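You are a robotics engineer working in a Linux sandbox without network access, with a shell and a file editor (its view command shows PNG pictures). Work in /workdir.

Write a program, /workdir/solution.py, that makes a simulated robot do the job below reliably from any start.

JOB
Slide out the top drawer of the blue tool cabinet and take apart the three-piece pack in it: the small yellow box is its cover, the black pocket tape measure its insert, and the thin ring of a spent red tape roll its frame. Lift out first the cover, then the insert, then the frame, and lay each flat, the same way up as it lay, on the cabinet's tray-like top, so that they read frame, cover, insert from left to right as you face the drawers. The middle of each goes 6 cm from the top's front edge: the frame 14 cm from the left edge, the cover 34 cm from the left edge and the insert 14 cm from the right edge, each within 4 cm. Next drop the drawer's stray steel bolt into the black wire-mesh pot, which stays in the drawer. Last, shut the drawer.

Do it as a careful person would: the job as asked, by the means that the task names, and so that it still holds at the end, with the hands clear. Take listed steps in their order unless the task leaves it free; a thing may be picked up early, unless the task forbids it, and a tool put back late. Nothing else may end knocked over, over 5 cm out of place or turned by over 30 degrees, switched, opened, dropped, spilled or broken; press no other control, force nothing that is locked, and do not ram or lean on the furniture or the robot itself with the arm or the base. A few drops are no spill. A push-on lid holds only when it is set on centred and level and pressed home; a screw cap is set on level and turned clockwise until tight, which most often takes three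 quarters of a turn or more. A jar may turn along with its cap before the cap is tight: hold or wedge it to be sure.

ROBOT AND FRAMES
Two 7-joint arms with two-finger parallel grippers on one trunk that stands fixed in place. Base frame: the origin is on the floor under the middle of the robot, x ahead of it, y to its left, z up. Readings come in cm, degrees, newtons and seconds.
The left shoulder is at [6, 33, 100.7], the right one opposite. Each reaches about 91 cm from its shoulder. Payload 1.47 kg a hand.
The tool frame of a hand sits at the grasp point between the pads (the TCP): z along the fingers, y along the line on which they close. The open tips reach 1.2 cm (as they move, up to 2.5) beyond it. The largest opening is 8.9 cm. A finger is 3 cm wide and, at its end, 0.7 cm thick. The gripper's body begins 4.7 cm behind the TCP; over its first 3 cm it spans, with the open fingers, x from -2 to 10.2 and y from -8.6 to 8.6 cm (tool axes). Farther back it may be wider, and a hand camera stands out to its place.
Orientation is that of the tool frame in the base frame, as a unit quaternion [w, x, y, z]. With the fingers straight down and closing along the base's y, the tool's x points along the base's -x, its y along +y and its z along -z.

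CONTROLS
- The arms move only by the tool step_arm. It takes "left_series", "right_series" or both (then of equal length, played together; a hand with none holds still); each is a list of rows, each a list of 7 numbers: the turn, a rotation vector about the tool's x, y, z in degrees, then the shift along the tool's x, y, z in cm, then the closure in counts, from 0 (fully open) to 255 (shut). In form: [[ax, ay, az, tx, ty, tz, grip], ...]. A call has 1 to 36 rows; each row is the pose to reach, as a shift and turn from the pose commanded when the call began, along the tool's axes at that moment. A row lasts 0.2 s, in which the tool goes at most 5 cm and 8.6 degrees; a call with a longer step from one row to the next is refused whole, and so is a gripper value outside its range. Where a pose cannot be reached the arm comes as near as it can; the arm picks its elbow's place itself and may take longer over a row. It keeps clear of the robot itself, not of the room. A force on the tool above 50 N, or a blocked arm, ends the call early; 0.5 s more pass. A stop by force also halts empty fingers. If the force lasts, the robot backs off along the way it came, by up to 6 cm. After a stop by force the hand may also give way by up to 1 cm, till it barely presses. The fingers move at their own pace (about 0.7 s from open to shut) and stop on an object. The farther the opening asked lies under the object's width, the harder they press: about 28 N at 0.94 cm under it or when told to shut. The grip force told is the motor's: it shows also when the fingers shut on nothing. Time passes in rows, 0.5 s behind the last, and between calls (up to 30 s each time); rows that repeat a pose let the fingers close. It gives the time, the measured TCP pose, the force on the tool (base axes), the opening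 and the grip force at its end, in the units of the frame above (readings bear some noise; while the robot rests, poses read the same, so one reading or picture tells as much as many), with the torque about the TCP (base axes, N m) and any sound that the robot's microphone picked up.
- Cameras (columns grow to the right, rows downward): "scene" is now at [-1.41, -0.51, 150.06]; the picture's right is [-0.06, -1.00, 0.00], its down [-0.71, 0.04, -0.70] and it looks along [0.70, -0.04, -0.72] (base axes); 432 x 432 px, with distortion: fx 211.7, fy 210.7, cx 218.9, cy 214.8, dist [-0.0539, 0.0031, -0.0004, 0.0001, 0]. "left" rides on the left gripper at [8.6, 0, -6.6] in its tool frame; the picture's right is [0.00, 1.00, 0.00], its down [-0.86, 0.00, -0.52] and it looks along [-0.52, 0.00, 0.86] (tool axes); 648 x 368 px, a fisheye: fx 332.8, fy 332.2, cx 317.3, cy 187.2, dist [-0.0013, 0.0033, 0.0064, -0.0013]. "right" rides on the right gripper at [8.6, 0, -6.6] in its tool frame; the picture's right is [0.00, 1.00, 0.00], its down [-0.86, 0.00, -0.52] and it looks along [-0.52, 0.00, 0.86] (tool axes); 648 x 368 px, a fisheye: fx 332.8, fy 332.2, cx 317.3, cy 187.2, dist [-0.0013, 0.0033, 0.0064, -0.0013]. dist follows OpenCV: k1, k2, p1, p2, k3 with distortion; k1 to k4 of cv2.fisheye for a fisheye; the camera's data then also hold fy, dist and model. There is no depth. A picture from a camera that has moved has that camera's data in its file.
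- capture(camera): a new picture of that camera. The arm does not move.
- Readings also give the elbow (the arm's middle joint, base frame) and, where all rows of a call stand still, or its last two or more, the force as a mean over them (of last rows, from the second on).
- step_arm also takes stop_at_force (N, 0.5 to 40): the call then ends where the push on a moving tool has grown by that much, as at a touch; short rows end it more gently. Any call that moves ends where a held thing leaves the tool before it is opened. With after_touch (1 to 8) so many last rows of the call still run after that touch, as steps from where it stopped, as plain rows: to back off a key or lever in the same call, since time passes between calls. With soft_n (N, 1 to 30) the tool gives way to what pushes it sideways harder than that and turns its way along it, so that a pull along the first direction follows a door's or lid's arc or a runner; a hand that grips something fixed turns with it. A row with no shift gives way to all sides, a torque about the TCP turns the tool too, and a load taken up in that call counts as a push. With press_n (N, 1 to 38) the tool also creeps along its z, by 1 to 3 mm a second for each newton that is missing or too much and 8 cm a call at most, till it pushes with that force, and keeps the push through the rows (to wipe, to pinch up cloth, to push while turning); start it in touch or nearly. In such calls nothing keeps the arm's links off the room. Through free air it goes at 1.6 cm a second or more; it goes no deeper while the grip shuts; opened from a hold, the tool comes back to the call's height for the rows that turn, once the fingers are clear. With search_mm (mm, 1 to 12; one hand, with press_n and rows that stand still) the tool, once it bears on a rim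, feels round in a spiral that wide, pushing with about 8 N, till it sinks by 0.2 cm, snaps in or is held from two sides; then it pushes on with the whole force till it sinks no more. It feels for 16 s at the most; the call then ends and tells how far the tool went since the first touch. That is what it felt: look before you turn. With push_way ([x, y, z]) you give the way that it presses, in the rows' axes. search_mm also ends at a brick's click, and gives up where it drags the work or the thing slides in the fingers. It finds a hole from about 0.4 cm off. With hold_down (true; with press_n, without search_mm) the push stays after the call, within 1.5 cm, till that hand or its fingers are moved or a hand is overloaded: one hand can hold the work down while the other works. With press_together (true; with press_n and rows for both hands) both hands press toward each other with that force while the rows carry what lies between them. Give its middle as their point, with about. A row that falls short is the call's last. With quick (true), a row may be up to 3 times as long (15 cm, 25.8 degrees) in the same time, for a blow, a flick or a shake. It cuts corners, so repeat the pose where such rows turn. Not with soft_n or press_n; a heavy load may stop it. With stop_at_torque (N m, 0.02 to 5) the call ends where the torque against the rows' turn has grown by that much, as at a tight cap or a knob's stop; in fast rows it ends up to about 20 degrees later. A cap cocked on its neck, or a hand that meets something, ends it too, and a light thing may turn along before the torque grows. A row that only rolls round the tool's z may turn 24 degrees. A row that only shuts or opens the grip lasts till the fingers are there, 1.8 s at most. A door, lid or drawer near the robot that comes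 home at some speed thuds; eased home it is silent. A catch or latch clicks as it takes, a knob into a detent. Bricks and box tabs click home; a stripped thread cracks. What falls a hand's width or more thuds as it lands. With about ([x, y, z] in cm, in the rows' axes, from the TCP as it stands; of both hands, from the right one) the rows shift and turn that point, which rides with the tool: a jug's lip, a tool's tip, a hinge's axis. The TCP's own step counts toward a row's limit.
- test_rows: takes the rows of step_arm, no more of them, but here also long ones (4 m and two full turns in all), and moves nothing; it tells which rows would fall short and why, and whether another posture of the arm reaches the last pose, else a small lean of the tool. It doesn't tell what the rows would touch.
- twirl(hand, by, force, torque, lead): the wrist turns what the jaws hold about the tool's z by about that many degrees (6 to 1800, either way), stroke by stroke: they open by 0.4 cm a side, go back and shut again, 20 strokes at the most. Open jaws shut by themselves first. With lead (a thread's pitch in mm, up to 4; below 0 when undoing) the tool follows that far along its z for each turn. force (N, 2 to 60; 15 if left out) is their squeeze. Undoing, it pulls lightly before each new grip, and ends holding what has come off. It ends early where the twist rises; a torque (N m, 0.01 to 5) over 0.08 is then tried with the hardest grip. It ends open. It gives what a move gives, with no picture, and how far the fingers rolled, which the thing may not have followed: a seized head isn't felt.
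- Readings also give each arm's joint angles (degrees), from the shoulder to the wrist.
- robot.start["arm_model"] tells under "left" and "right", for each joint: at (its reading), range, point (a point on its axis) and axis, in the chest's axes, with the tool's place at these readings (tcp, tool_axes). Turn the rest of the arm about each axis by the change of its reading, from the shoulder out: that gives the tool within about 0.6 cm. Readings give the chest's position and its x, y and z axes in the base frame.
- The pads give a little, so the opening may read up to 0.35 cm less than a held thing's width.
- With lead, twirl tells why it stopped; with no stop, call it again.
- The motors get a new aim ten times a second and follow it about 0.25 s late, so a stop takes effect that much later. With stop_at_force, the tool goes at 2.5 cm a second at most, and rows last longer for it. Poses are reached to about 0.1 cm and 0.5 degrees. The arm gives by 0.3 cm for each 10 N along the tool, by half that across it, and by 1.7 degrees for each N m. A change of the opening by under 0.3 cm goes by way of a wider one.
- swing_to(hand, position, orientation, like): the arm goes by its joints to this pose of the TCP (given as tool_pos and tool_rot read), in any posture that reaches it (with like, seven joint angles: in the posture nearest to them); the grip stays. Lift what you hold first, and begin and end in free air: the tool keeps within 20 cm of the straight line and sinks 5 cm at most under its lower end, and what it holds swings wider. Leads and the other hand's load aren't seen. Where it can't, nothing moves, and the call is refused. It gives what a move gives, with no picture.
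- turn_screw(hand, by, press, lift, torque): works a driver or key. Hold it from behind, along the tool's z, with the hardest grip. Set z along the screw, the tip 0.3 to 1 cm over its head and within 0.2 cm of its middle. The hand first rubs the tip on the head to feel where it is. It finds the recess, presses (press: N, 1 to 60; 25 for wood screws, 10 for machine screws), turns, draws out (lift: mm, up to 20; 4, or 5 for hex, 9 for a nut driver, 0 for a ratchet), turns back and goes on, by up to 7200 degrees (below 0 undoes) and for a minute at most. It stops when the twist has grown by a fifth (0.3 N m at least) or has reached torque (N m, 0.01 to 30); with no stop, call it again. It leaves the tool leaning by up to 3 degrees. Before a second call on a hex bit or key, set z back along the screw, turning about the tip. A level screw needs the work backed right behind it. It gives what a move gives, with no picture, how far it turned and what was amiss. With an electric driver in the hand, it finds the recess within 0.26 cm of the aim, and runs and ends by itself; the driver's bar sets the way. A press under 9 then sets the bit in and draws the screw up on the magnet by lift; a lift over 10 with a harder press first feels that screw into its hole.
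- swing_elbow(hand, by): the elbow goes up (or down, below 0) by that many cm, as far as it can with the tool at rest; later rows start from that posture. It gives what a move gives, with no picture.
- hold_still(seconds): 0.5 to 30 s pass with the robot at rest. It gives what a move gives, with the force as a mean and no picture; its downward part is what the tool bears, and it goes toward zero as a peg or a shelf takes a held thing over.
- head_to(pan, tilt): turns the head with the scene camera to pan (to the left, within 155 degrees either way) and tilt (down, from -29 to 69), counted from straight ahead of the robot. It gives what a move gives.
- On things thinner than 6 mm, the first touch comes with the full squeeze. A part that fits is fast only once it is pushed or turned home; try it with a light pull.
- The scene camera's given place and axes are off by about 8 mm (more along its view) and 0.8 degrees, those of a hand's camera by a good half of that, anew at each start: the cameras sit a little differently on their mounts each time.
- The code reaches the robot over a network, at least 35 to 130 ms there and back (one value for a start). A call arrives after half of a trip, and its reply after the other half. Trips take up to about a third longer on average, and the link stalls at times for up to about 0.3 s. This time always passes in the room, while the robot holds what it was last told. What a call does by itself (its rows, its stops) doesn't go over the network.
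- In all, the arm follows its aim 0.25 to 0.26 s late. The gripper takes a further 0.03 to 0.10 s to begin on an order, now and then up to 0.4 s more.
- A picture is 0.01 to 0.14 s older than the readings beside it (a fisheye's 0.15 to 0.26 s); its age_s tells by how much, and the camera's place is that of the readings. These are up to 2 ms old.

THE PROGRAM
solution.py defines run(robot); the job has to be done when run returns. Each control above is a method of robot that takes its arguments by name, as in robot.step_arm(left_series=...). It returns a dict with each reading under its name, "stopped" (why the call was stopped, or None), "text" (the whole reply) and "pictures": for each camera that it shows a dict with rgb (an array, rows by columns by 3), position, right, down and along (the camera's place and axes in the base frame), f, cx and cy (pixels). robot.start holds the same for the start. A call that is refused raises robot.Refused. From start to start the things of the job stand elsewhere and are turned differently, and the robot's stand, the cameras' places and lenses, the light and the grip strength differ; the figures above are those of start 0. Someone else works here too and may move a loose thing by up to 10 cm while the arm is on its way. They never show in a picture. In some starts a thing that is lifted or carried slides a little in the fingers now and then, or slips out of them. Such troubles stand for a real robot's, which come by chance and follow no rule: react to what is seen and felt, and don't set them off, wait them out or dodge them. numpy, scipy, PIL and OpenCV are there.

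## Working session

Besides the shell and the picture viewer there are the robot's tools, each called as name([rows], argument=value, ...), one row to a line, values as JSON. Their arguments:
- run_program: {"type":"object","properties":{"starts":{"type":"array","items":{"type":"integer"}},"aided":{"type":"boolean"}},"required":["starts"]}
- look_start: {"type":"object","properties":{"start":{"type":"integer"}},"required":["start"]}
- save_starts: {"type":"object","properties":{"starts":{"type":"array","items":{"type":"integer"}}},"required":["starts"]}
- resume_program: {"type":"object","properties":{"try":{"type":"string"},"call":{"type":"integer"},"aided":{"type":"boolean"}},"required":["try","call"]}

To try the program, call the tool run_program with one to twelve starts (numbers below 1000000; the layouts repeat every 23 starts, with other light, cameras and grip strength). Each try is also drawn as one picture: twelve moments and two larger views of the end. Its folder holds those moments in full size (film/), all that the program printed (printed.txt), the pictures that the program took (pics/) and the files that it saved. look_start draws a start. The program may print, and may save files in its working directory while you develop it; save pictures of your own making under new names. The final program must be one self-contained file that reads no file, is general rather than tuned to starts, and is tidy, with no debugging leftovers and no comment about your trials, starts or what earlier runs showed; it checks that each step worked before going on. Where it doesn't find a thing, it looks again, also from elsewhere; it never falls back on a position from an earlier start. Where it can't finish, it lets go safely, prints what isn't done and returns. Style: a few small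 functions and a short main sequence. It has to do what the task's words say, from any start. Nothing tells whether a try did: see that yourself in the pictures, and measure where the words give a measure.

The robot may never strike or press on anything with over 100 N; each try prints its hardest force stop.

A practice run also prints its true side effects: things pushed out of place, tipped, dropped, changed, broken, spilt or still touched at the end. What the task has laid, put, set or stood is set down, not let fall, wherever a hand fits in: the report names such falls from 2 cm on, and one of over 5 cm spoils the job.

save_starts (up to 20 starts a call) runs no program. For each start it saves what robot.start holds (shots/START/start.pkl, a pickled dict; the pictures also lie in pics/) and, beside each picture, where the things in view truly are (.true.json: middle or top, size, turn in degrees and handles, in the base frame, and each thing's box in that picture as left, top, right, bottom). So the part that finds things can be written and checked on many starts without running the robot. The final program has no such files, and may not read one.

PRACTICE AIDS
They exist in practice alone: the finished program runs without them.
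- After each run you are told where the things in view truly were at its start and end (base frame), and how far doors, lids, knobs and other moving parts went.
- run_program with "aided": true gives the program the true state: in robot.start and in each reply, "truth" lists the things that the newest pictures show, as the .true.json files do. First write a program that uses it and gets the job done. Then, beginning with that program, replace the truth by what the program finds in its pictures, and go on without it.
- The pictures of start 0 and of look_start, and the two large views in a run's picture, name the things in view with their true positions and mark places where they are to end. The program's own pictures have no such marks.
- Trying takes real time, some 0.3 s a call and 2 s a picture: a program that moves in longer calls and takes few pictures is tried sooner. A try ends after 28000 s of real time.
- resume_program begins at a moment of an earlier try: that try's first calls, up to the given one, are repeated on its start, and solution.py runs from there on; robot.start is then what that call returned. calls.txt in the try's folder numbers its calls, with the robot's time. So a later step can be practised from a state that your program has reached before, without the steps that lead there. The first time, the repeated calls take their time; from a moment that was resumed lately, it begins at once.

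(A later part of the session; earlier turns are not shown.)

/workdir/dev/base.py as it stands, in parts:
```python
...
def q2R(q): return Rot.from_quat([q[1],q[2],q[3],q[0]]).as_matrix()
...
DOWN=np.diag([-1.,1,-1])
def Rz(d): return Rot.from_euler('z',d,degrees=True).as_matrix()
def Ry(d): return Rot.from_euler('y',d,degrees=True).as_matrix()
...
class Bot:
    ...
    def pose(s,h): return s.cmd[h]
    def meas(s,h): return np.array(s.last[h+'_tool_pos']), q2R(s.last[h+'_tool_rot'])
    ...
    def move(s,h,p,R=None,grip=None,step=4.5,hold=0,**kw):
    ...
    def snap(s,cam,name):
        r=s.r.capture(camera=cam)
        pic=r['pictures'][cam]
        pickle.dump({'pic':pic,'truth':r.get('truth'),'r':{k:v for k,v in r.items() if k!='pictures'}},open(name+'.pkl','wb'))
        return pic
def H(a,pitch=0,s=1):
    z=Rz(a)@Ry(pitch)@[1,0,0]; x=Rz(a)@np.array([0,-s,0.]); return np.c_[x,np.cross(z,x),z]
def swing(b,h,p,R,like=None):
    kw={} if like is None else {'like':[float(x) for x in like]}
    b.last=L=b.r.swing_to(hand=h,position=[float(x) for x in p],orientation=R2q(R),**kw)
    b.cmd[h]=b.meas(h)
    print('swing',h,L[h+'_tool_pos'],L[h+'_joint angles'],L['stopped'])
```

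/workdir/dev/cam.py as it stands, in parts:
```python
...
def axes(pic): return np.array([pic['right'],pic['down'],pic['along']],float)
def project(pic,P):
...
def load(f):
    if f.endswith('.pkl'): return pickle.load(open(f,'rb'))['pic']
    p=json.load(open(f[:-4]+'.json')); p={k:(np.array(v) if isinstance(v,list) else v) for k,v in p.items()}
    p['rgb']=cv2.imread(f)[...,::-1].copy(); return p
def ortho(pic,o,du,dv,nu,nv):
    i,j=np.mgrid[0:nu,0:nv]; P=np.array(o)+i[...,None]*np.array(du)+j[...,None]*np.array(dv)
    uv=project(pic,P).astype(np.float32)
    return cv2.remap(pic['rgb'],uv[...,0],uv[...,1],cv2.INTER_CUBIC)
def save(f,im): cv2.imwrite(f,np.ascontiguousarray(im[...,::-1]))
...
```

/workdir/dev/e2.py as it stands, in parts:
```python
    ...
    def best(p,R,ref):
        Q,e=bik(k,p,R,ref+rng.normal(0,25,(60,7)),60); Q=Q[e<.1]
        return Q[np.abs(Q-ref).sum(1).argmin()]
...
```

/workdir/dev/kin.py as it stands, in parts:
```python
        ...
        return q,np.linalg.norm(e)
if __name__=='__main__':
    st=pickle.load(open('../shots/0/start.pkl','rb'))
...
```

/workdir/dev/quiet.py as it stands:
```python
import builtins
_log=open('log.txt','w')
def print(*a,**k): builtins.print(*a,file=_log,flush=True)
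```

run_program(starts=[6], aided=true)

```text
start 6: the program crashed; ended at 4 s after 2 calls; force stops 0; side effects: none; picture: runs/012_start6/film.png
truly, at the start (base frame, cm): top tool cabinet drawer middle [86.2, 0.0, 85.2], slid to 0.0 (shut 0.0, open 37.5); tool cabinet top top [96.8, 0.0, 96.0], turned -90.0 degrees
truly, at the end (base frame, cm): top tool cabinet drawer middle [86.2, 0.0, 85.2], slid to 0.0 (shut 0.0, open 37.5); tool cabinet top top [96.8, 0.0, 96.0], turned -90.0 degrees
truly, parts that move: top tool cabinet drawer slides from 0 (shut) to 375 (open) mm: 0 at the start, 0 to 0 on the way, 0 at the end
Traceback (most recent call last):
  File "solution.py", line 99, in run
    swing(b,'right',p,Rc)
    ~~~~~^^^^^^^^^^^^^^^^
  File "solution.py", line 43, in swing
    b.last=L=b.r.swing_to(hand=h,position=[float(x) for x in p],orientation=R2q(R),**kw)
             ~~~~~~~~~~~~^^^^^^^^^^^^^^^^^^^^^^^^^^^^^^^^^^^^^^^^^^^^^^^^^^^^^^^^^^^^^^^
Refused: it found no way there; nothing moved
```

```bash
cd /workdir/dev && cat > e3.py <<'EOF'
def run(robot):
    b=Bot(robot)
    F=lambda t,a=0: Rz(a)@Ry(-t)@Rz(180)@DOWN
    b.move('right',[35,-42,120],DOWN)
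    swing(b,'left',[60,-3,95],H(0),[50,20,0,115,-125,70,66])
    Rc=F(31,90)
    cam=np.array([50,-3,130.]); p=cam-Rc@[8.6,0,-6.6]
    swing(b,'right',p,Rc)
    for n,a in enumerate([0,-90]):
        for g in [0,60,150,255]:
            b.move('left',[60,-3,95],H(0)@Rz(a),grip=g,hold=5)
            pic=b.snap('right',f'h{n}_{g}')
            b.snap('left',f'l{n}_{g}')
EOF
cat quiet.py base.py kin_inc.py e3.py > ../solution.py
```

```text
(no output)
```

run_program(starts=[6], aided=true)

```text
start 6: the program ran to its end; ended at 29 s after 27 calls; force stops 0; side effects: none; picture: runs/013_start6/film.png
truly, at the start (base frame, cm): top tool cabinet drawer middle [86.2, 0.0, 85.2], slid to 0.0 (shut 0.0, open 37.5); tool cabinet top top [96.8, 0.0, 96.0], turned -90.0 degrees
truly, at the end (base frame, cm): top tool cabinet drawer middle [86.2, 0.0, 85.2], slid to 0.0 (shut 0.0, open 37.5); tool cabinet top top [96.8, 0.0, 96.0], turned -90.0 degrees; second tool cabinet drawer middle [86.2, 0.0, 72.6], slid to 0.0 (shut 0.0, open 37.5); third tool cabinet drawer middle [86.2, 0.0, 59.9], slid to 0.0 (shut 0.0, open 37.5)
truly, parts that move: top tool cabinet drawer slides from 0 (shut) to 375 (open) mm: 0 at the start, 0 to 0 on the way, 0 at the end; second tool cabinet drawer slides from 0 (shut) to 375 (open) mm: 0 at the start, 0 to 0 on the way, 0 at the end; third tool cabinet drawer slides from 0 (shut) to 375 (open) mm: 0 at the start, 0 to 0 on the way, 0 at the end
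```

```bash
cd /workdir/dev; cat ../runs/013_start6/log.txt | cut -c1-150 | tail -8; python - <<'EOF'
from cam import *
from base import *
def view(n,g,ax,z0=-27,z1=4,w=12,s=.055):
    d=pickle.load(open(f'../runs/013_start6/h{n}_{g}.pkl','rb')); r=d['r']; p=np.array(r['left_tool_pos']); R=q2R(r['left_tool_rot'])
    im=ortho(d['pic'],p+R[:,2]*z0-R[:,ax]*w,R[:,2]*s,R[:,ax]*s,int((z1-z0)/s),int(2*w/s))
    im=(255*(im/255.)**.6).astype(np.uint8)
    for z in range(z0+1,z1,2): y=int((z-z0)/s); cv2.putText(im,str(z),(0,y+4),0,.35,(255,255,0)); im[y,25::6]=(255,255,0)
    for x in range(-10,11,2): c=int((x+w)/s); cv2.putText(im,str(x),(c-6,10),0,.35,(255,255,0)); im[15::6,c]=(255,255,0)
    cv2.putText(im,str(r['left_finger_gap']),(30,40),0,.6,(255,0,0))
    return im
save('../pics/t.png',np.vstack([np.hstack([view(0,0,0),view(0,255,0),view(1,0,1)]),np.hstack([view(1,60,1),view(1,150,1),view(1,255,1)])]))
EOF
```

```text
move left [60 -3 95] err [ 0.09  0.01 -0.07] F [0.4, 0.4, -0.3] T [-0.01, 0.01, -0.02] gap 8.89 0.1 J [47.9, 25.6, -0.2, 118.5, -126.1, 66.5, 61.9] No
move left [60 -3 95] err [ 0.09  0.01 -0.07] F [0.6, -0.5, 0.1] T [0.03, -0.01, 0.02] gap 6.81 0.0 J [47.9, 25.6, -0.2, 118.5, -126.1, 66.5, 61.9] Non
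move left [60 -3 95] err [ 0.09  0.02 -0.07] F [0.0, 0.0, -0.3] T [0.01, -0.01, 0.01] gap 3.67 0.1 J [47.9, 25.6, -0.2, 118.5, -126.1, 66.5, 62.0] Non
move left [60 -3 95] err [ 0.09  0.01 -0.07] F [0.1, 0.8, -0.1] T [-0.02, 0.02, 0.01] gap 0.0 18.3 J [47.9, 25.6, -0.2, 118.5, -126.1, 66.5, 62.0] Non
move left [60 -3 95] err [0.03 0.02 0.01] F [-0.3, -1.2, -0.7] T [-0.03, -0.02, 0.04] gap 8.87 0.1 J [39.0, 25.7, 9.6, 119.0, -128.0, 69.6, 150.1] Non
move left [60 -3 95] err [0.03 0.02 0.01] F [0.0, 0.3, -0.5] T [-0.02, 0.02, -0.04] gap 6.81 0.1 J [39.0, 25.7, 9.6, 119.0, -128.0, 69.6, 150.1] None 
move left [60 -3 95] err [0.03 0.02 0.01] F [-0.4, -1.2, -0.1] T [0.0, -0.03, 0.02] gap 3.67 0.2 J [39.0, 25.7, 9.6, 119.0, -128.0, 69.6, 150.1] None 
move left [60 -3 95] err [0.03 0.02 0.01] F [-0.7, 0.6, 0.3] T [0.05, 0.02, 0.01] gap 0.0 17.6 J [39.0, 25.7, 9.6, 119.0, -128.0, 69.6, 150.1] None Traceback (most recent call last):
  File "<stdin>", line 11, in <module>
  File "<stdin>", line 4, in view
KeyError: 'left_tool_pos'
```

View /workdir/pics/t.png

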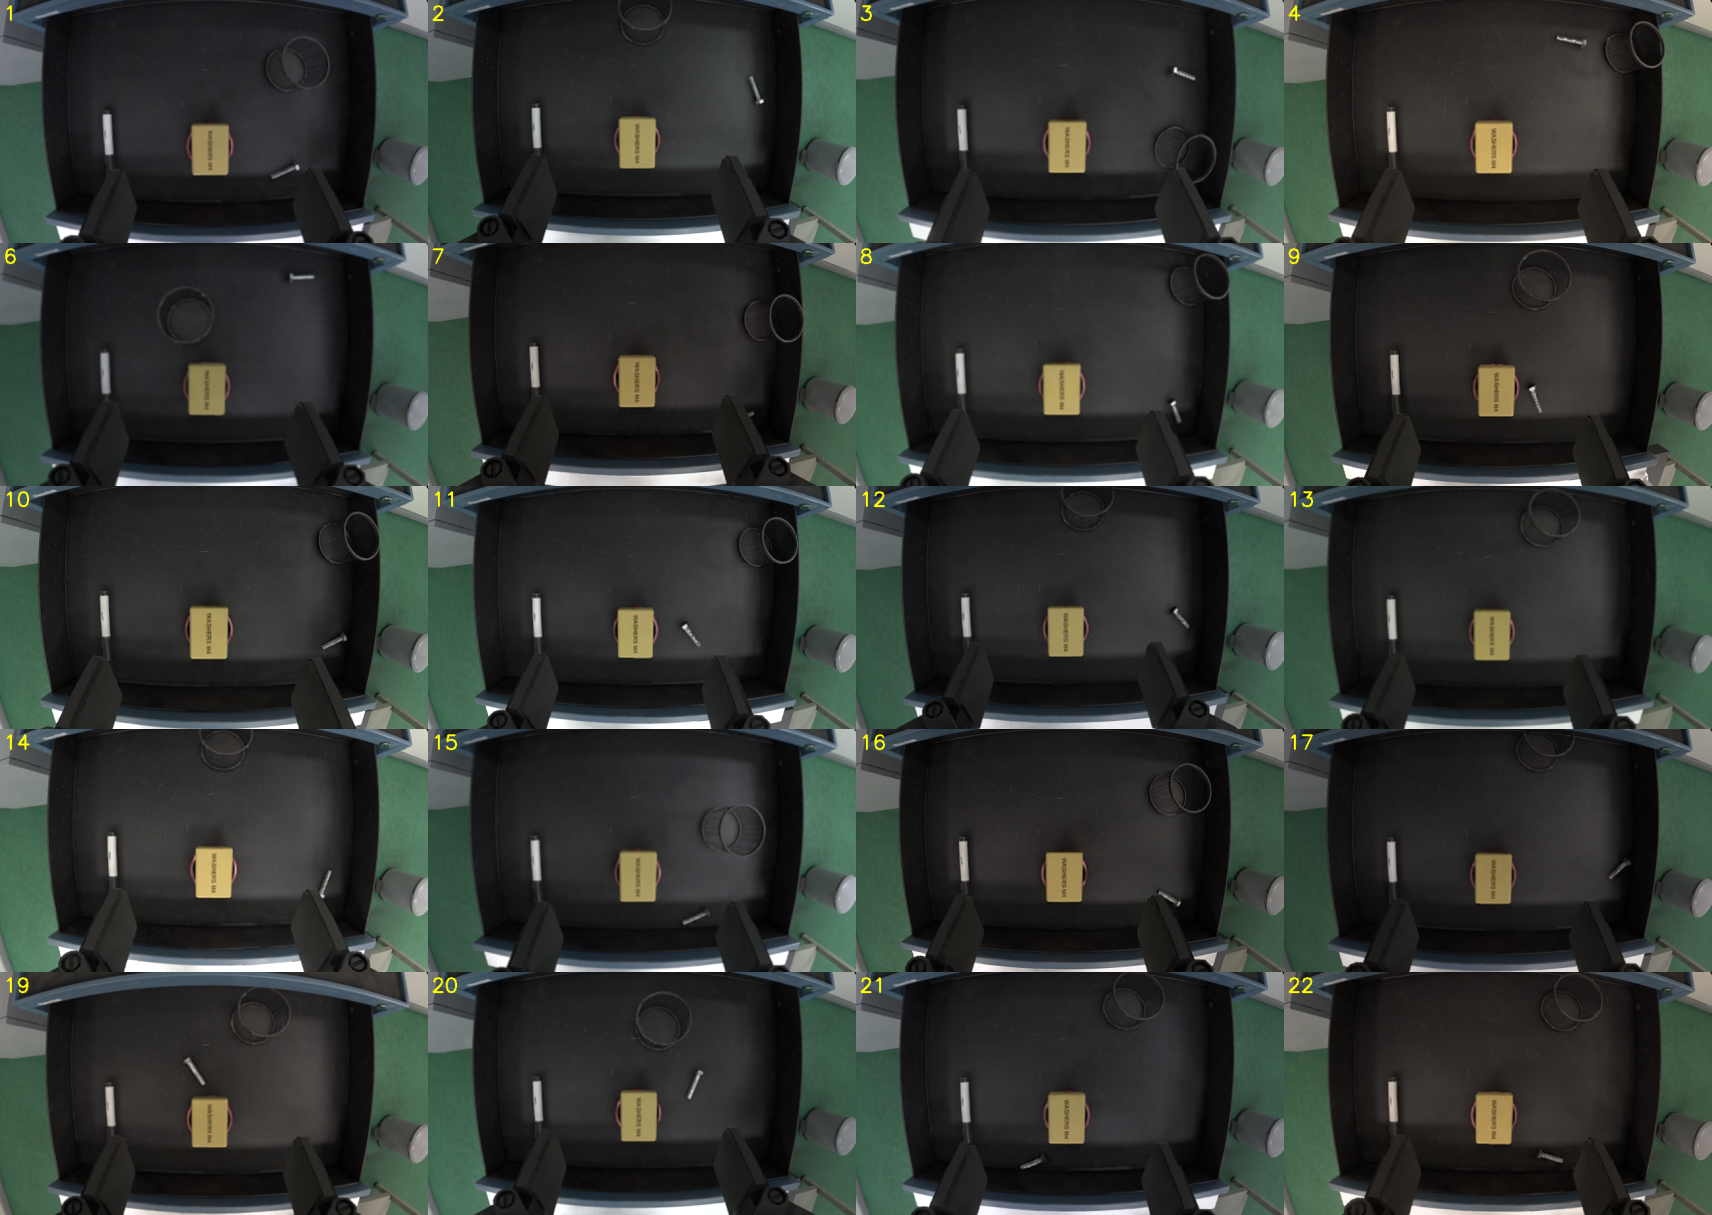

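```bash
cd /workdir/dev; rm ../pics/t.png; python - <<'EOF'
from cam import *
from base import *
def view(n,g,ax,z0=-27,z1=4,w=12,s=.055):
    d=pickle.load(open(f'../runs/013_start6/h{n}_{g}.pkl','rb')); p=np.array([60.05,-3,95]); R=H(0)@Rz(-90*n)
    im=ortho(d['pic'],p+R[:,2]*z0-R[:,ax]*w,R[:,2]*s,R[:,ax]*s,int((z1-z0)/s),int(2*w/s))
    im=(255*(im/255.)**.6).astype(np.uint8)
    for z in range(z0+1,z1,2): y=int((z-z0)/s); cv2.putText(im,str(z),(0,y+4),0,.35,(255,255,0)); im[y,25::6]=(255,255,0)
    for x in range(-10,11,2): c=int((x+w)/s); cv2.putText(im,str(x),(c-6,10),0,.35,(255,255,0)); im[15::6,c]=(255,255,0)
    cv2.putText(im,str(g),(30,40),0,.6,(255,0,0))
    return im
save('../pics/t.png',np.vstack([np.hstack([view(0,0,0),view(0,255,0),view(1,0,1)]),np.hstack([view(1,60,1),view(1,150,1),view(1,255,1)])]))
EOF
```

```text
(no output)
```

View /workdir/pics/t.png

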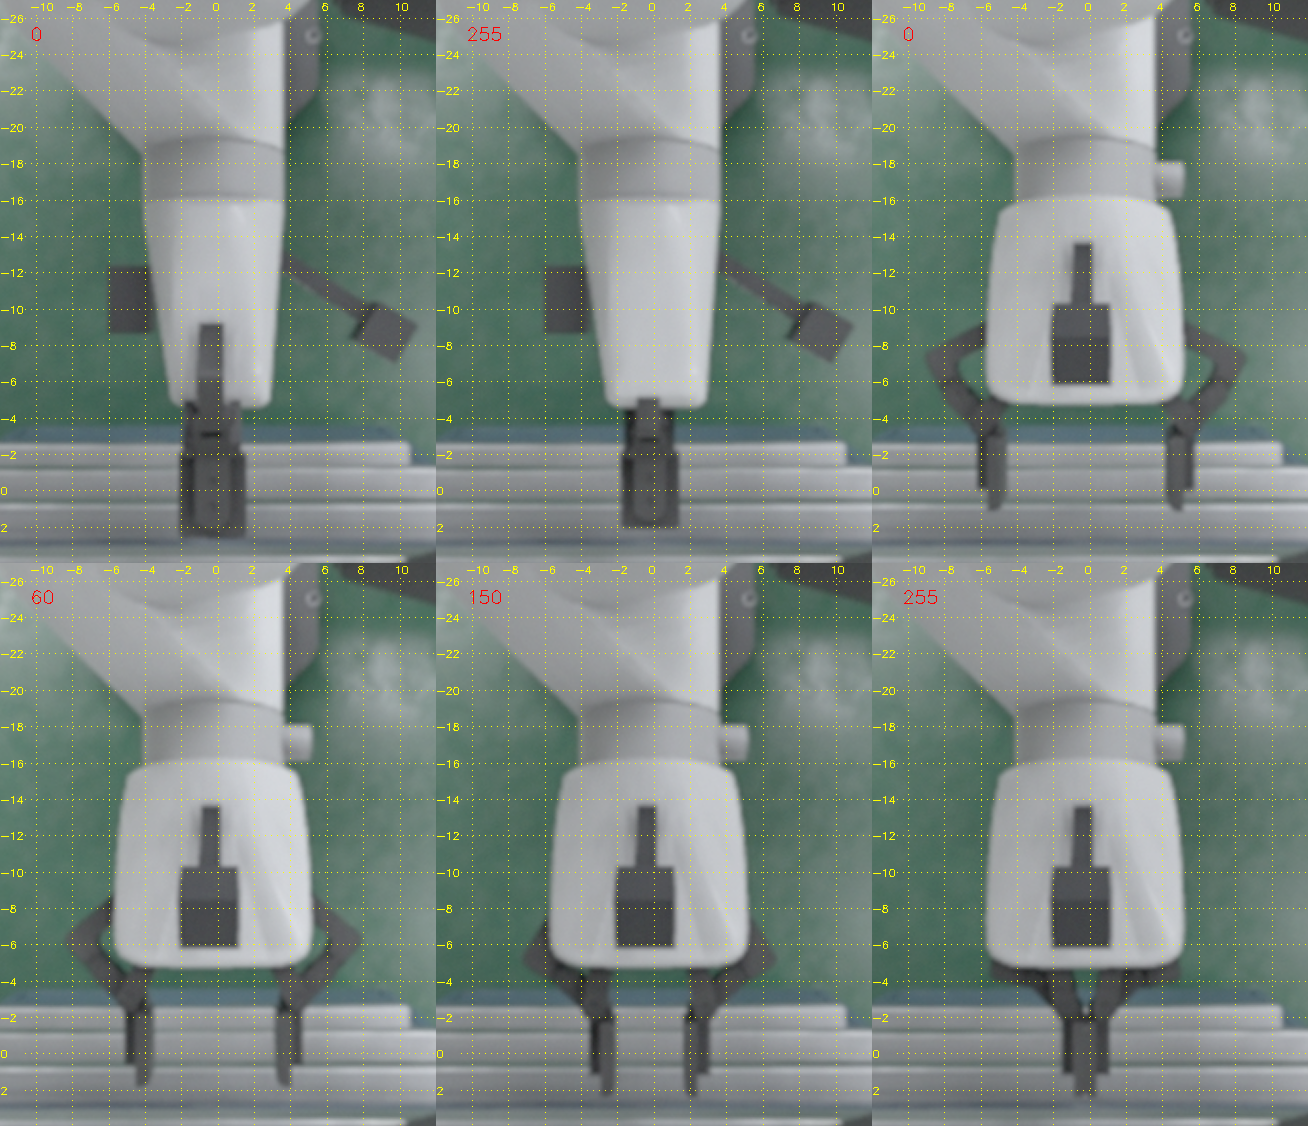

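```bash
cd /workdir/dev && cat > e3.py <<'EOF'
def run(robot):
    b=Bot(robot)
    F=lambda t,a=0: Rz(a)@Ry(-t)@Rz(180)@DOWN
    o=np.array([68.8,5,0]); h='right'
    def probe(name,p0,d,R,up=104):
        p0=np.array(p0,float)+o; 
        b.move(h,[*b.pose(h)[0][:2],up],grip=255); b.move(h,[*p0[:2],up],R); b.move(h,p0,R,stop_at_force=5)
        r=b.move(h,p0+d,R,step=.25,stop_at_force=3)
        p,Rm=b.meas(h); tips=np.array([p+Rm@[x,y,2.45] for x in(-1.5,1.5) for y in (-.7,.7)])-o
        d=np.array(d)/np.linalg.norm(d)
        builtins.print(name,'tcp',p-o,'tip',tips[(tips@d).argmax()],bool(r['stopped']),r[h+'_ft_force'])
        b.move(h,p0,R)
    probe('floor',[-20,10,86],[0,0,-3],F(0))
    probe('floor tilt30',[-20,10,86],[0,0,-4],F(30))
    probe('right wall',[-20,-25,91.5],[0,-6,0],F(0,90))
    probe('right wall low',[-20,-24,85],[0,-7,0],F(-25,90))
    probe('right wall top',[-20,-30.6,97],[0,0,-6],F(0,0))
    probe('front low',[-30,10,85],[-6,0,0],F(-25,0))
    probe('front top',[-36.5,10,98],[0,0,-5],F(0,90))
    probe('tray',[6,-20,101],[0,0,-4],F(20))
    probe('rim',[0.5,-20,102],[0,0,-4],F(20))
    probe('rail front',[-5,-25,96.5],[5,0,0],F(20))
    b.move(h,o+[-25,0,104]); b.move(h,o+[-22,5,90],F(0,0)@Ry(45),grip=0,hold=2)
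EOF
sed -i '$ d' e3.py; cat quiet.py base.py kin_inc.py e3.py > ../solution.py
```

```text
(no output)
```

resume_program(try="010_start1", call=18, aided=true)

```text
start 1: the program ran to its end; ended at 172 s after 50 calls; force stops 0; side effects: none; picture: runs/014_start1/film.png
truly, at the start (base frame, cm): top tool cabinet drawer middle [81.2, 5.0, 85.2], slid to 0.0 (shut 0.0, open 37.5); tool cabinet top top [91.8, 5.0, 96.0], turned -90.0 degrees
truly, at the end (base frame, cm): top tool cabinet drawer middle [43.7, 5.0, 85.2], slid to 37.5 (shut 0.0, open 37.5); washer box middle [45.5, 5.0, 86.0], turned -180.0 degrees; tool cabinet top top [91.8, 5.0, 96.0], turned -90.0 degrees; pocket tape measure middle [45.4, 5.0, 83.2], turned -180.0 degrees; spent tape roll middle [45.4, 5.0, 82.9], turned 180.0 degrees; bolt middle [39.9, -9.7, 82.8], turned 113.0 degrees; pen pot middle [59.6, -9.5, 86.8], turned 164.0 degrees; second tool cabinet drawer middle [81.2, 5.0, 72.6], slid to 0.0 (shut 0.0, open 37.5)
truly, parts that move: top tool cabinet drawer slides from 0 (shut) to 375 (open) mm: 0 at the start, 0 to 375 on the way, 375 at the end; second tool cabinet drawer slides from 0 (shut) to 375 (open) mm: 0 at the start, 0 to 0 on the way, 0 at the end; third tool cabinet drawer slides from 0 (shut) to 375 (open) mm: 0 at the start, 0 to 0 on the way, 0 at the end
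floor tcp [-20.23  10.18  84.32] tip [-21.73  10.87  81.87] True [0.8, 0.4, 0.5]
floor tilt30 tcp [-19.91  10.03  84.75] tip [-20.     9.33  81.88] True [-1.1, -1.0, 0.9]
right wall tcp [-19.99 -28.5   91.45] tip [-20.68 -29.99  88.99] True [0.2, 0.4, 0.5]
right wall low tcp [-19.99 -27.6   85.  ] tip [-19.29 -30.    83.42] True [1.0, 1.0, 0.0]
right wall top tcp [-19.91 -30.54  92.75] tip [-18.41 -31.24  90.3 ] True [-0.4, 0.4, 0.2]
front low tcp [-33.09   9.99  85.  ] tip [-35.49   9.29  83.42] True [1.3, 0.9, 0.0]
front top tcp [-36.54  10.06  95.47] tip [-37.23  11.55  93.01] True [0.0, -0.8, 0.0]
tray tcp [  6.04 -20.01  98.81] tip [  5.45 -20.7   96.  ] True [-0.5, -0.1, 0.2]
rim tcp [  0.45 -20.1   99.75] tip [ -0.12 -19.41  96.93] True [-0.6, 0.0, 0.8]
rail front tcp [ -2.26 -24.91  96.52] tip [ -0.01 -24.21  94.74] True [-0.8, 0.5, 0.6]
```

```bash
cd /workdir/dev; python - <<'EOF'
from cam import *
from base import *
out=[]
for s,h in [(0,'right'),(5,'left'),(13,'right'),(18,'left')]:
    st=pickle.load(open(f'../shots/{s}/start.pkl','rb')); pic=st['pictures'][h]; p=np.array(st[h+'_tool_pos']); R=q2R(st[h+'_tool_rot']); g=st[h+'_finger_gap']/2
    print(s,h,R.T@(pic['position']-p),(axes(pic)@R).round(4).tolist(),pic['f'],pic['cx'],pic['cy'])
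    k=3; im=cv2.resize(pic['rgb'][220:],None,fx=k,fy=k,interpolation=cv2.INTER_CUBIC); im=(255*(im/255.)**.6).astype(np.uint8)
    for sg in (1,-1):
        L=np.array([[-1.5,g,-2],[-1.5,g,1.2],[1.5,g,1.2],[1.5,g+.7,1.2],[1.5,g+.7,.1],[1.5,g+1.2,.1],[1.5,g+1.2,-2]])*[1,sg,1]
        uv=project(pic,L@R.T+p); cv2.polylines(im,[((uv-[0,220]+.5)*k).astype(np.int32)],False,(255,255,0))
    out.append(np.hstack([im[:,60*k:230*k],im[:,410*k:580*k]]))
save('../pics/t.png',np.vstack([np.hstack(out[:2]),np.hstack(out[2:])])[:,:])
EOF
```

```text
0 right [ 8.67  0.06 -6.73] [[-0.0004, 1.0, -0.0003], [-0.8557, -0.0005, -0.5175], [-0.5175, 0.0001, 0.8557]] 332.8 317.3 187.2
5 left [ 8.65 -0.05 -6.65] [[0.0011, 1.0, 0.0009], [-0.8557, 0.0015, -0.5175], [-0.5175, -0.0001, 0.8557]] 332.8 317.3 187.2
13 right [ 8.67 -0.13 -6.74] [[-0.0014, 1.0, -0.0011], [-0.8554, -0.0018, -0.5179], [-0.5179, 0.0003, 0.8554]] 332.8 317.3 187.2
18 left [ 8.71  0.04 -6.66] [[0.0012, 1.0, 0.0008], [-0.8563, 0.0014, -0.5165], [-0.5165, -0.0001, 0.8563]] 332.8 317.3 187.2
```

View /workdir/pics/t.png

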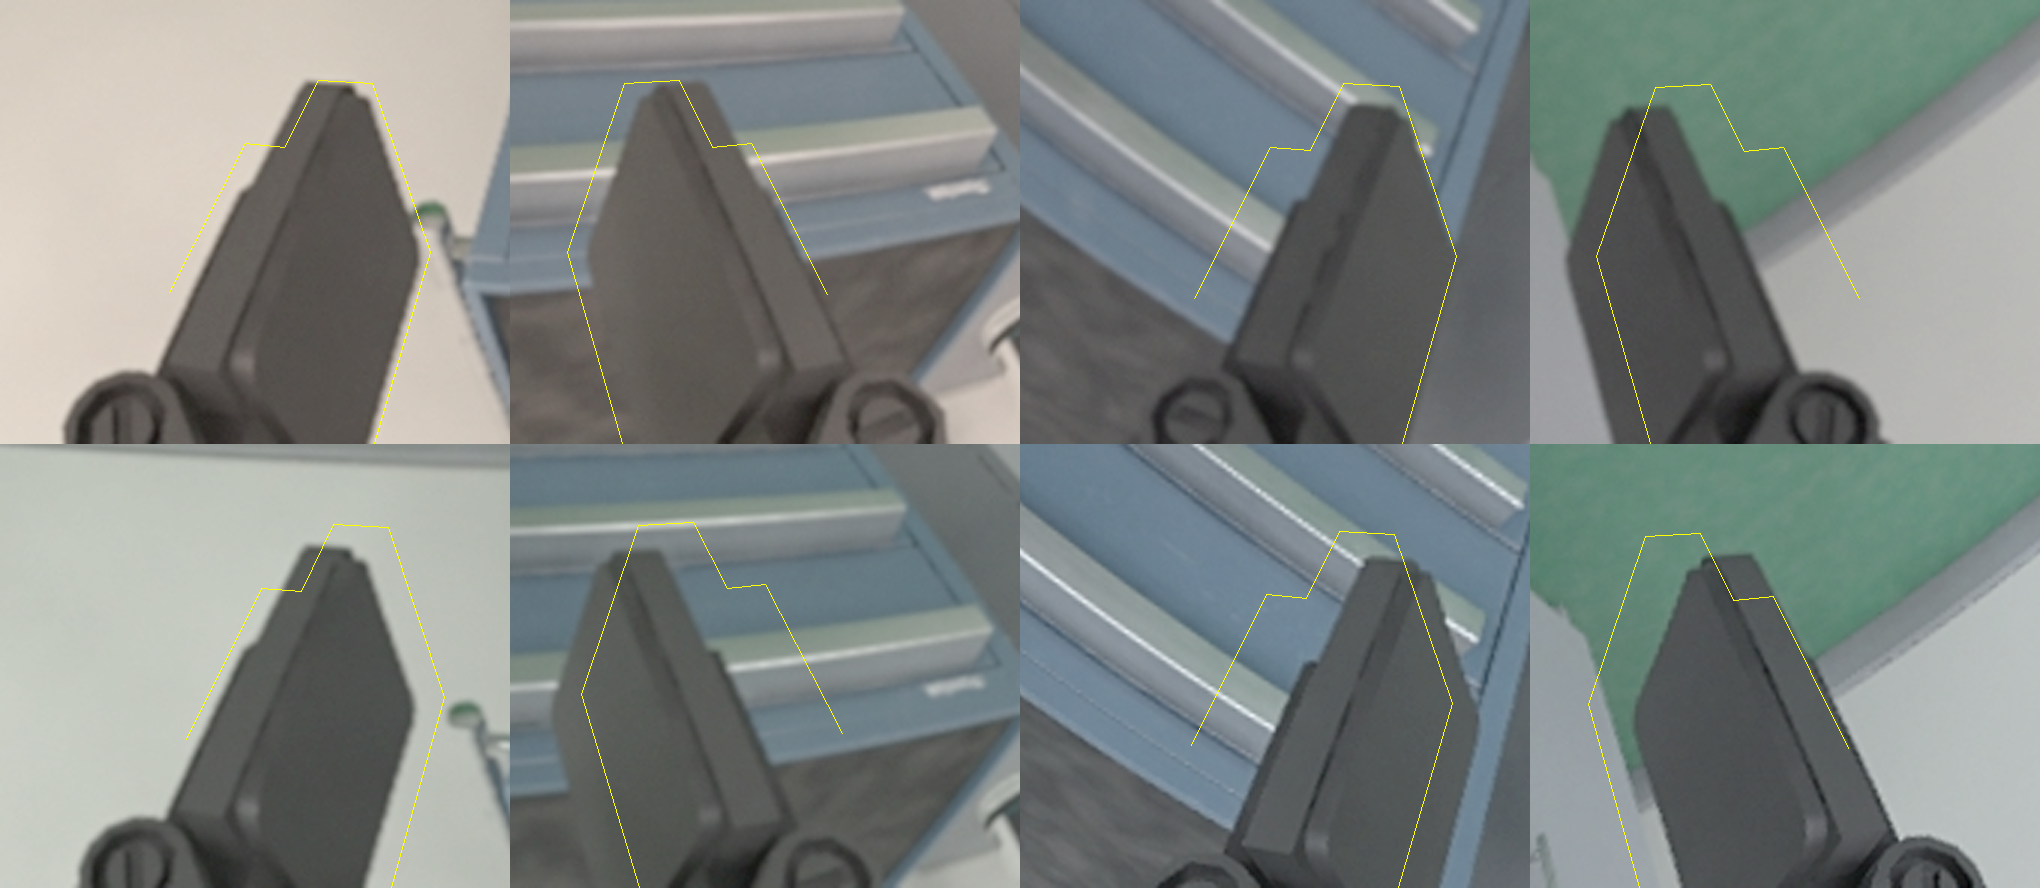

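```bash
cd /workdir/dev; cat > fcal.py <<'EOF'
from cam import *
from base import *
from scipy import ndimage, optimize
MOUNT=np.array([8.66,0,-6.68]); CAX=np.array([[0,1,0],[-.8557,0,-.5175],[-.5175,0,.8557]])
def outline(L):
    pts=[np.linspace(a,b,max(3,int(np.linalg.norm(np.subtract(a,b))*4))+2)[1:-1] for a,b in L]
    d=np.vstack([np.tile(np.subtract(b,a),(len(p),1)) for (a,b),p in zip(L,pts)])
    return np.vstack(pts),d
def model(m):
    g=4.44
    return [((-1.5,g+m[0],-1.2),(-1.5,g+m[0],.9)),((-1.3,g+m[1],1.1),(1.2,g+m[1],1.1)),((1.5,g+.2,1.2+m[2]),(1.5,g+.65,1.2+m[2])),((1.5,g+.7+m[3],1.1),(1.5,g+.7+m[3],-.4)),((1.5,g+.85+m[4],-.7),(1.5,g+.85+m[4],-2.4))]
def score(pic,F,L,D):
    P,d=outline(L); cam=dict(pic,position=MOUNT,right=CAX[0],down=CAX[1],along=CAX[2]); tot=0
    for sg in(1,-1):
        Ps=P*[1,sg,1]; t=project(cam,Ps+.01*d*[1,sg,1])-project(cam,Ps); n=sg*t[:,::-1]*[1,-1]/np.linalg.norm(t,axis=1)[:,None]
        uv=project(cam,Ps[None]-D[:,None])
        f=lambda x:ndimage.map_coordinates(F,[x[...,1],x[...,0]],order=1,mode='nearest')
        tot=tot+np.tanh((f(uv+1.5*n)-f(uv-1.5*n))/.4).mean(1)
    return tot/2
def calib(pic,L):
    F=np.log(cv2.GaussianBlur(pic['rgb'].max(2).astype(np.float32),(0,0),.8)+10); c=np.zeros(3)
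    for span,n in[(1.3,19),(.2,9),(.05,7)]:
        g=np.linspace(-span,span,n); D=c+np.stack(np.meshgrid(g,g,g),-1).reshape(-1,3); s=score(pic,F,L,D); c=D[s.argmax()]
    return c,s.max(),F
if __name__=='__main__':
    pics=[pickle.load(open(f'../shots/{s}/start.pkl','rb'))['pictures'][h] for s in range(23) for h in('left','right')]
    m=np.zeros(5)
    for it in range(3):
        res=[calib(p,model(m)) for p in pics]; D=np.array([r[0] for r in res]); print(m,'mean',D.mean(0),'sd',D.std(0),np.array([r[1] for r in res]))
        f=lambda m:-np.mean([score(p,r[2],model(m),r[0][None])[0] for p,r in zip(pics,res)])
        for i in range(5):
            g=np.linspace(-.15,.15,16); v=[f(m+np.eye(5)[i]*x) for x in g]; m[i]+=g[np.argmin(v)]
    print(m, (D@CAX.T).std(0), np.abs(D).max(0)); pickle.dump((m,D),open('fcal.pkl','wb'))
EOF
time python fcal.py
```

```text
[0. 0. 0. 0. 0.] mean [-0.15  0.04  0.28] sd [0.34 0.28 0.44] [0.56 0.72 0.61 0.68 0.58 0.7  0.63 0.76 0.57 0.72 0.81 0.55 0.59 0.78 0.56 0.78 0.53 0.65 0.59 0.55 0.52 0.66 0.51 0.7  0.68 0.71 0.61 0.77 0.56 0.7  0.57 0.69 0.39 0.68 0.68 0.78 0.85 0.65 0.69
 0.54 0.56 0.68 0.63 0.78 0.56 0.63]
[ 0.03 -0.03 -0.09  0.03 -0.01] mean [-0.15  0.04  0.27] sd [0.34 0.28 0.44] [0.61 0.76 0.65 0.72 0.65 0.74 0.69 0.81 0.62 0.75 0.83 0.58 0.64 0.82 0.59 0.85 0.57 0.71 0.65 0.58 0.57 0.73 0.55 0.74 0.71 0.75 0.68 0.79 0.62 0.76 0.62 0.73 0.42 0.73 0.75 0.82 0.9  0.69 0.75
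 0.56 0.61 0.72 0.67 0.82 0.62 0.68]
[ 0.02 -0.02 -0.1   0.04 -0.02] mean [-0.15  0.04  0.26] sd [0.34 0.28 0.44] [0.61 0.76 0.65 0.71 0.66 0.74 0.69 0.82 0.62 0.75 0.83 0.58 0.65 0.82 0.6  0.85 0.57 0.7  0.65 0.58 0.57 0.73 0.55 0.73 0.69 0.75 0.69 0.78 0.63 0.76 0.62 0.73 0.42 0.73 0.76 0.82 0.89 0.69 0.75
 0.56 0.62 0.72 0.66 0.81 0.63 0.68]
[ 0.03 -0.01 -0.11  0.03 -0.01] [0.28 0.27 0.49] [0.72 0.92 1.28]
real	0m27.327s
user	0m24.998s
sys	0m2.471s
```

```bash
cd /workdir/dev; cat > p1.py <<'EOF'
from fcal import *
import glob,re
m,_=pickle.load(open('fcal.pkl','rb'))
def rr(a,b,l,w,r):
    x,y=np.abs(a)-l/2+r,np.abs(b)-w/2+r
    return np.hypot(np.maximum(x,0),np.maximum(y,0))+np.minimum(np.maximum(x,y),0)-r
def band(d,lo,hi,s=.1):
    k=np.clip(np.minimum(d-lo,hi-d)/s+.5,0,1); return (k/k.sum()).astype(np.float32)
def match(F,kern,angles,half,s):
    g=np.arange(-half,half+1)*s; U,V=np.meshgrid(g,g,indexing='ij'); best=(-9,)
    for a in angles:
        c,n=np.cos(np.radians(a)),np.sin(np.radians(a)); S=cv2.filter2D(F,-1,kern(c*U+n*V,c*V-n*U)); i=np.unravel_index(S.argmax(),S.shape)
        if S[i]>best[0]: best=(S[i],i[0]*s,i[1]*s,a)
    return best
rows=[]
for f in sorted(glob.glob('../runs/01[01]_start*/b.pkl')):
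    s=int(re.search(r'start(\d+)',f).group(1))
    if s==19: continue
    d=pickle.load(open(f,'rb')); pic=d['pic']; T={t['name']:t for t in d['truth']}
    dl,sc,_=calib(load(f.replace('b.pkl','pics/000_right.png')),model(m))
    dc=CAX@dl; out=[]
    for corr in (0,1):
        p=dict(pic,position=pic['position']+corr*dc@axes(pic))
        c=np.array(T['washer box']['centre']); im=ortho(p,[c[0]-8,c[1]-8,87.35],[.05,0,0],[0,.05,0],320,320).astype(np.float32)
        Y=(im[...,:2].min(2)-im[...,2])
        b=match(Y,lambda a,b:band(rr(a,b,8.5,6,.4),-.4,0)-band(rr(a,b,8.5,6,.4),0,.4),[0],100,.05)
        M=Y>.5*np.median(Y[120:200,130:190]); w=M[120:200].sum(1).mean()*.05
        out+=[b[1]-8,b[2]-8,w]
        c=np.array(T['pen pot']['centre']); im=ortho(p,[c[0]-8,c[1]-8,91.6],[.05,0,0],[0,.05,0],320,320).astype(np.float32).mean(2)
        Rg=np.abs(im-cv2.GaussianBlur(im,(0,0),6)).clip(0,10)
        b=match(Rg,lambda a,b:band(np.hypot(a,b),3.7,4.0)-band(np.hypot(a,b),4.4,4.8),[0],100,.05)
        out+=[b[1]-8,b[2]-8]
    rows.append([*dc,*out]); print(s,np.array(rows[-1]))
rows=np.array(rows); print(np.median(rows,0)); print(rows.std(0))
EOF
python p1.py
```

```text
1 [-0.31 -0.08  0.5  -0.3  -0.25  6.07  0.05 -0.4  -0.15  0.05  5.98 -0.1   0.1 ]
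10 [ 0.16 -0.04  1.46 -0.15  0.3   6.18  0.65 -1.    0.15  0.15  5.93 -0.1   0.  ]
11 [ 0.48 -0.27 -0.63 -0.15  0.6   5.85 -0.85  1.05  0.    0.15  5.96 -0.3   0.15]
12 [-0.02  0.37 -0.72  0.4   0.    5.82 -0.25  0.25 -0.1   0.05  5.95 -0.3   0.15]
3 [-0.37  0.01  1.19  0.1  -0.05  6.13  0.15 -1.55  0.3   0.35  5.93  0.25  0.4 ]
4 [-0.13  0.01  1.   -0.35 -0.3   6.17  0.5  -1.05 -0.15 -0.15  6.    0.15 -0.1 ]
6 [ 0.16  0.38  0.4   0.15  0.5   6.06  0.05  0.4  -0.2   0.35  6.   -0.25  0.2 ]
7 [0.13 0.66 0.   1.   0.4  5.92 0.85 0.55 0.35 0.25 5.94 0.2  0.4 ]
8 [ 0.45 -0.02  0.46  0.    0.7   6.06  0.1   0.6   0.1   0.25  5.98 -0.15  0.4 ]
9 [-0.19 -0.3   0.18 -0.25 -0.45  5.99 -0.25 -0.55  0.1  -0.25  5.95 -0.05 -0.35]
13 [ 0.27 -0.19 -0.21 -0.25  0.3   5.95 -0.55  0.25 -0.1   0.05  5.98 -0.3  -0.1 ]
14 [-0.26  0.29  0.17  0.4  -0.45  5.98  0.2  -0.6   0.15 -0.2   5.96 -0.15 -0.35]
15 [-0.11 -0.33  0.27 -0.1   0.2   6.03 -0.05 -0.05  0.3   0.35  5.97  0.2   0.25]
16 [ 0.32  0.03  0.2   0.05  0.2   6.01  0.2  -0.05  0.05 -0.15  5.98  0.1  -0.25]
17 [-0.03 -0.33  0.05 -0.35  0.25  5.97 -0.65 -0.1   0.    0.3   5.95 -0.35 -0.05]
20 [-0.14  0.39 -0.4   0.5   0.    5.88  0.1   0.1   0.05  0.15  5.96 -0.1   0.2 ]
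21 [ 0.08 -0.27  0.34 -0.1   0.    6.01 -0.05 -0.05  0.2  -0.05  5.94  0.05 -0.1 ]
22 [-0.21  0.05  0.1   0.2  -0.3   5.98 -0.05 -0.6   0.15 -0.1   5.97 -0.15 -0.35]
[-0.02 -0.    0.19 -0.05  0.1   6.    0.05 -0.05  0.08  0.1   5.96 -0.1   0.05]
[0.25 0.28 0.55 0.34 0.34 0.1  0.42 0.64 0.16 0.19 0.02 0.19 0.25]
```

```bash
cd /workdir/dev; python - <<'EOF'
from cam import *
def g3(x,lo,hi): return np.repeat((np.clip((x-lo)/(hi-lo),0,1)*255).astype(np.uint8)[...,None],3,2)
rows=[]
for n in 'fh':
    p=load(f'../runs/007_start0/{n}.pkl'); im=ortho(p,[52.5,11,84.3],[-.05,0,0],[0,-.05,0],240,240); f=cv2.GaussianBlur(im.astype(np.float32),(0,0),1.5)
    R,G,B=f.transpose(2,0,1); L=np.log(G+10)
    print(f[90,120],f[20,20],f[120,60],f[120,40],f[145,120],f[120,50])
    gm=np.hypot(cv2.Sobel(L,-1,1,0),cv2.Sobel(L,-1,0,1))
    rows.append(np.hstack([im,g3((G-(R+B)/2)/(G+10),-.1,.2),g3(L,3,5),g3(gm,0,.6),g3((R-np.maximum(G,B))/(R+15),0,.6)]))
ims=[]
for s,c in[(21,(40.4,6.4)),(17,(46.2,-21.2)),(15,(36,-6.8)),(17,(68.9,-3.2)),(13,(65.4,-9.4))]:
    p=load(f'../runs/011_start{s}/b.pkl'); z=82.6 if c[0]<60 else 91.6; im=ortho(p,[c[0]+6,c[1]+6,z],[-.05,0,0],[0,-.05,0],240,240); ims.append((255*(im/255.)**.6).astype(np.uint8))
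rows.append(np.hstack(ims))
save('../pics/t.png',np.vstack(rows))
EOF
```

```text
[57.524883 54.81775  45.431942] [41.811573 37.315914 35.14992 ] [16.222824 10.868161  9.875571] [166.27068 111.65879 112.51807] [136.8087    47.18486   46.410175] [39.211906 24.633324 23.947306]
[94.14154  88.42558  77.804115] [63.34969  56.268803 53.625908] [18.034199 13.454321 11.435919] [68.06323 57.83328 55.42745] [204.23288  100.447845  97.25197 ] [31.876196 26.873728 25.548964]
```

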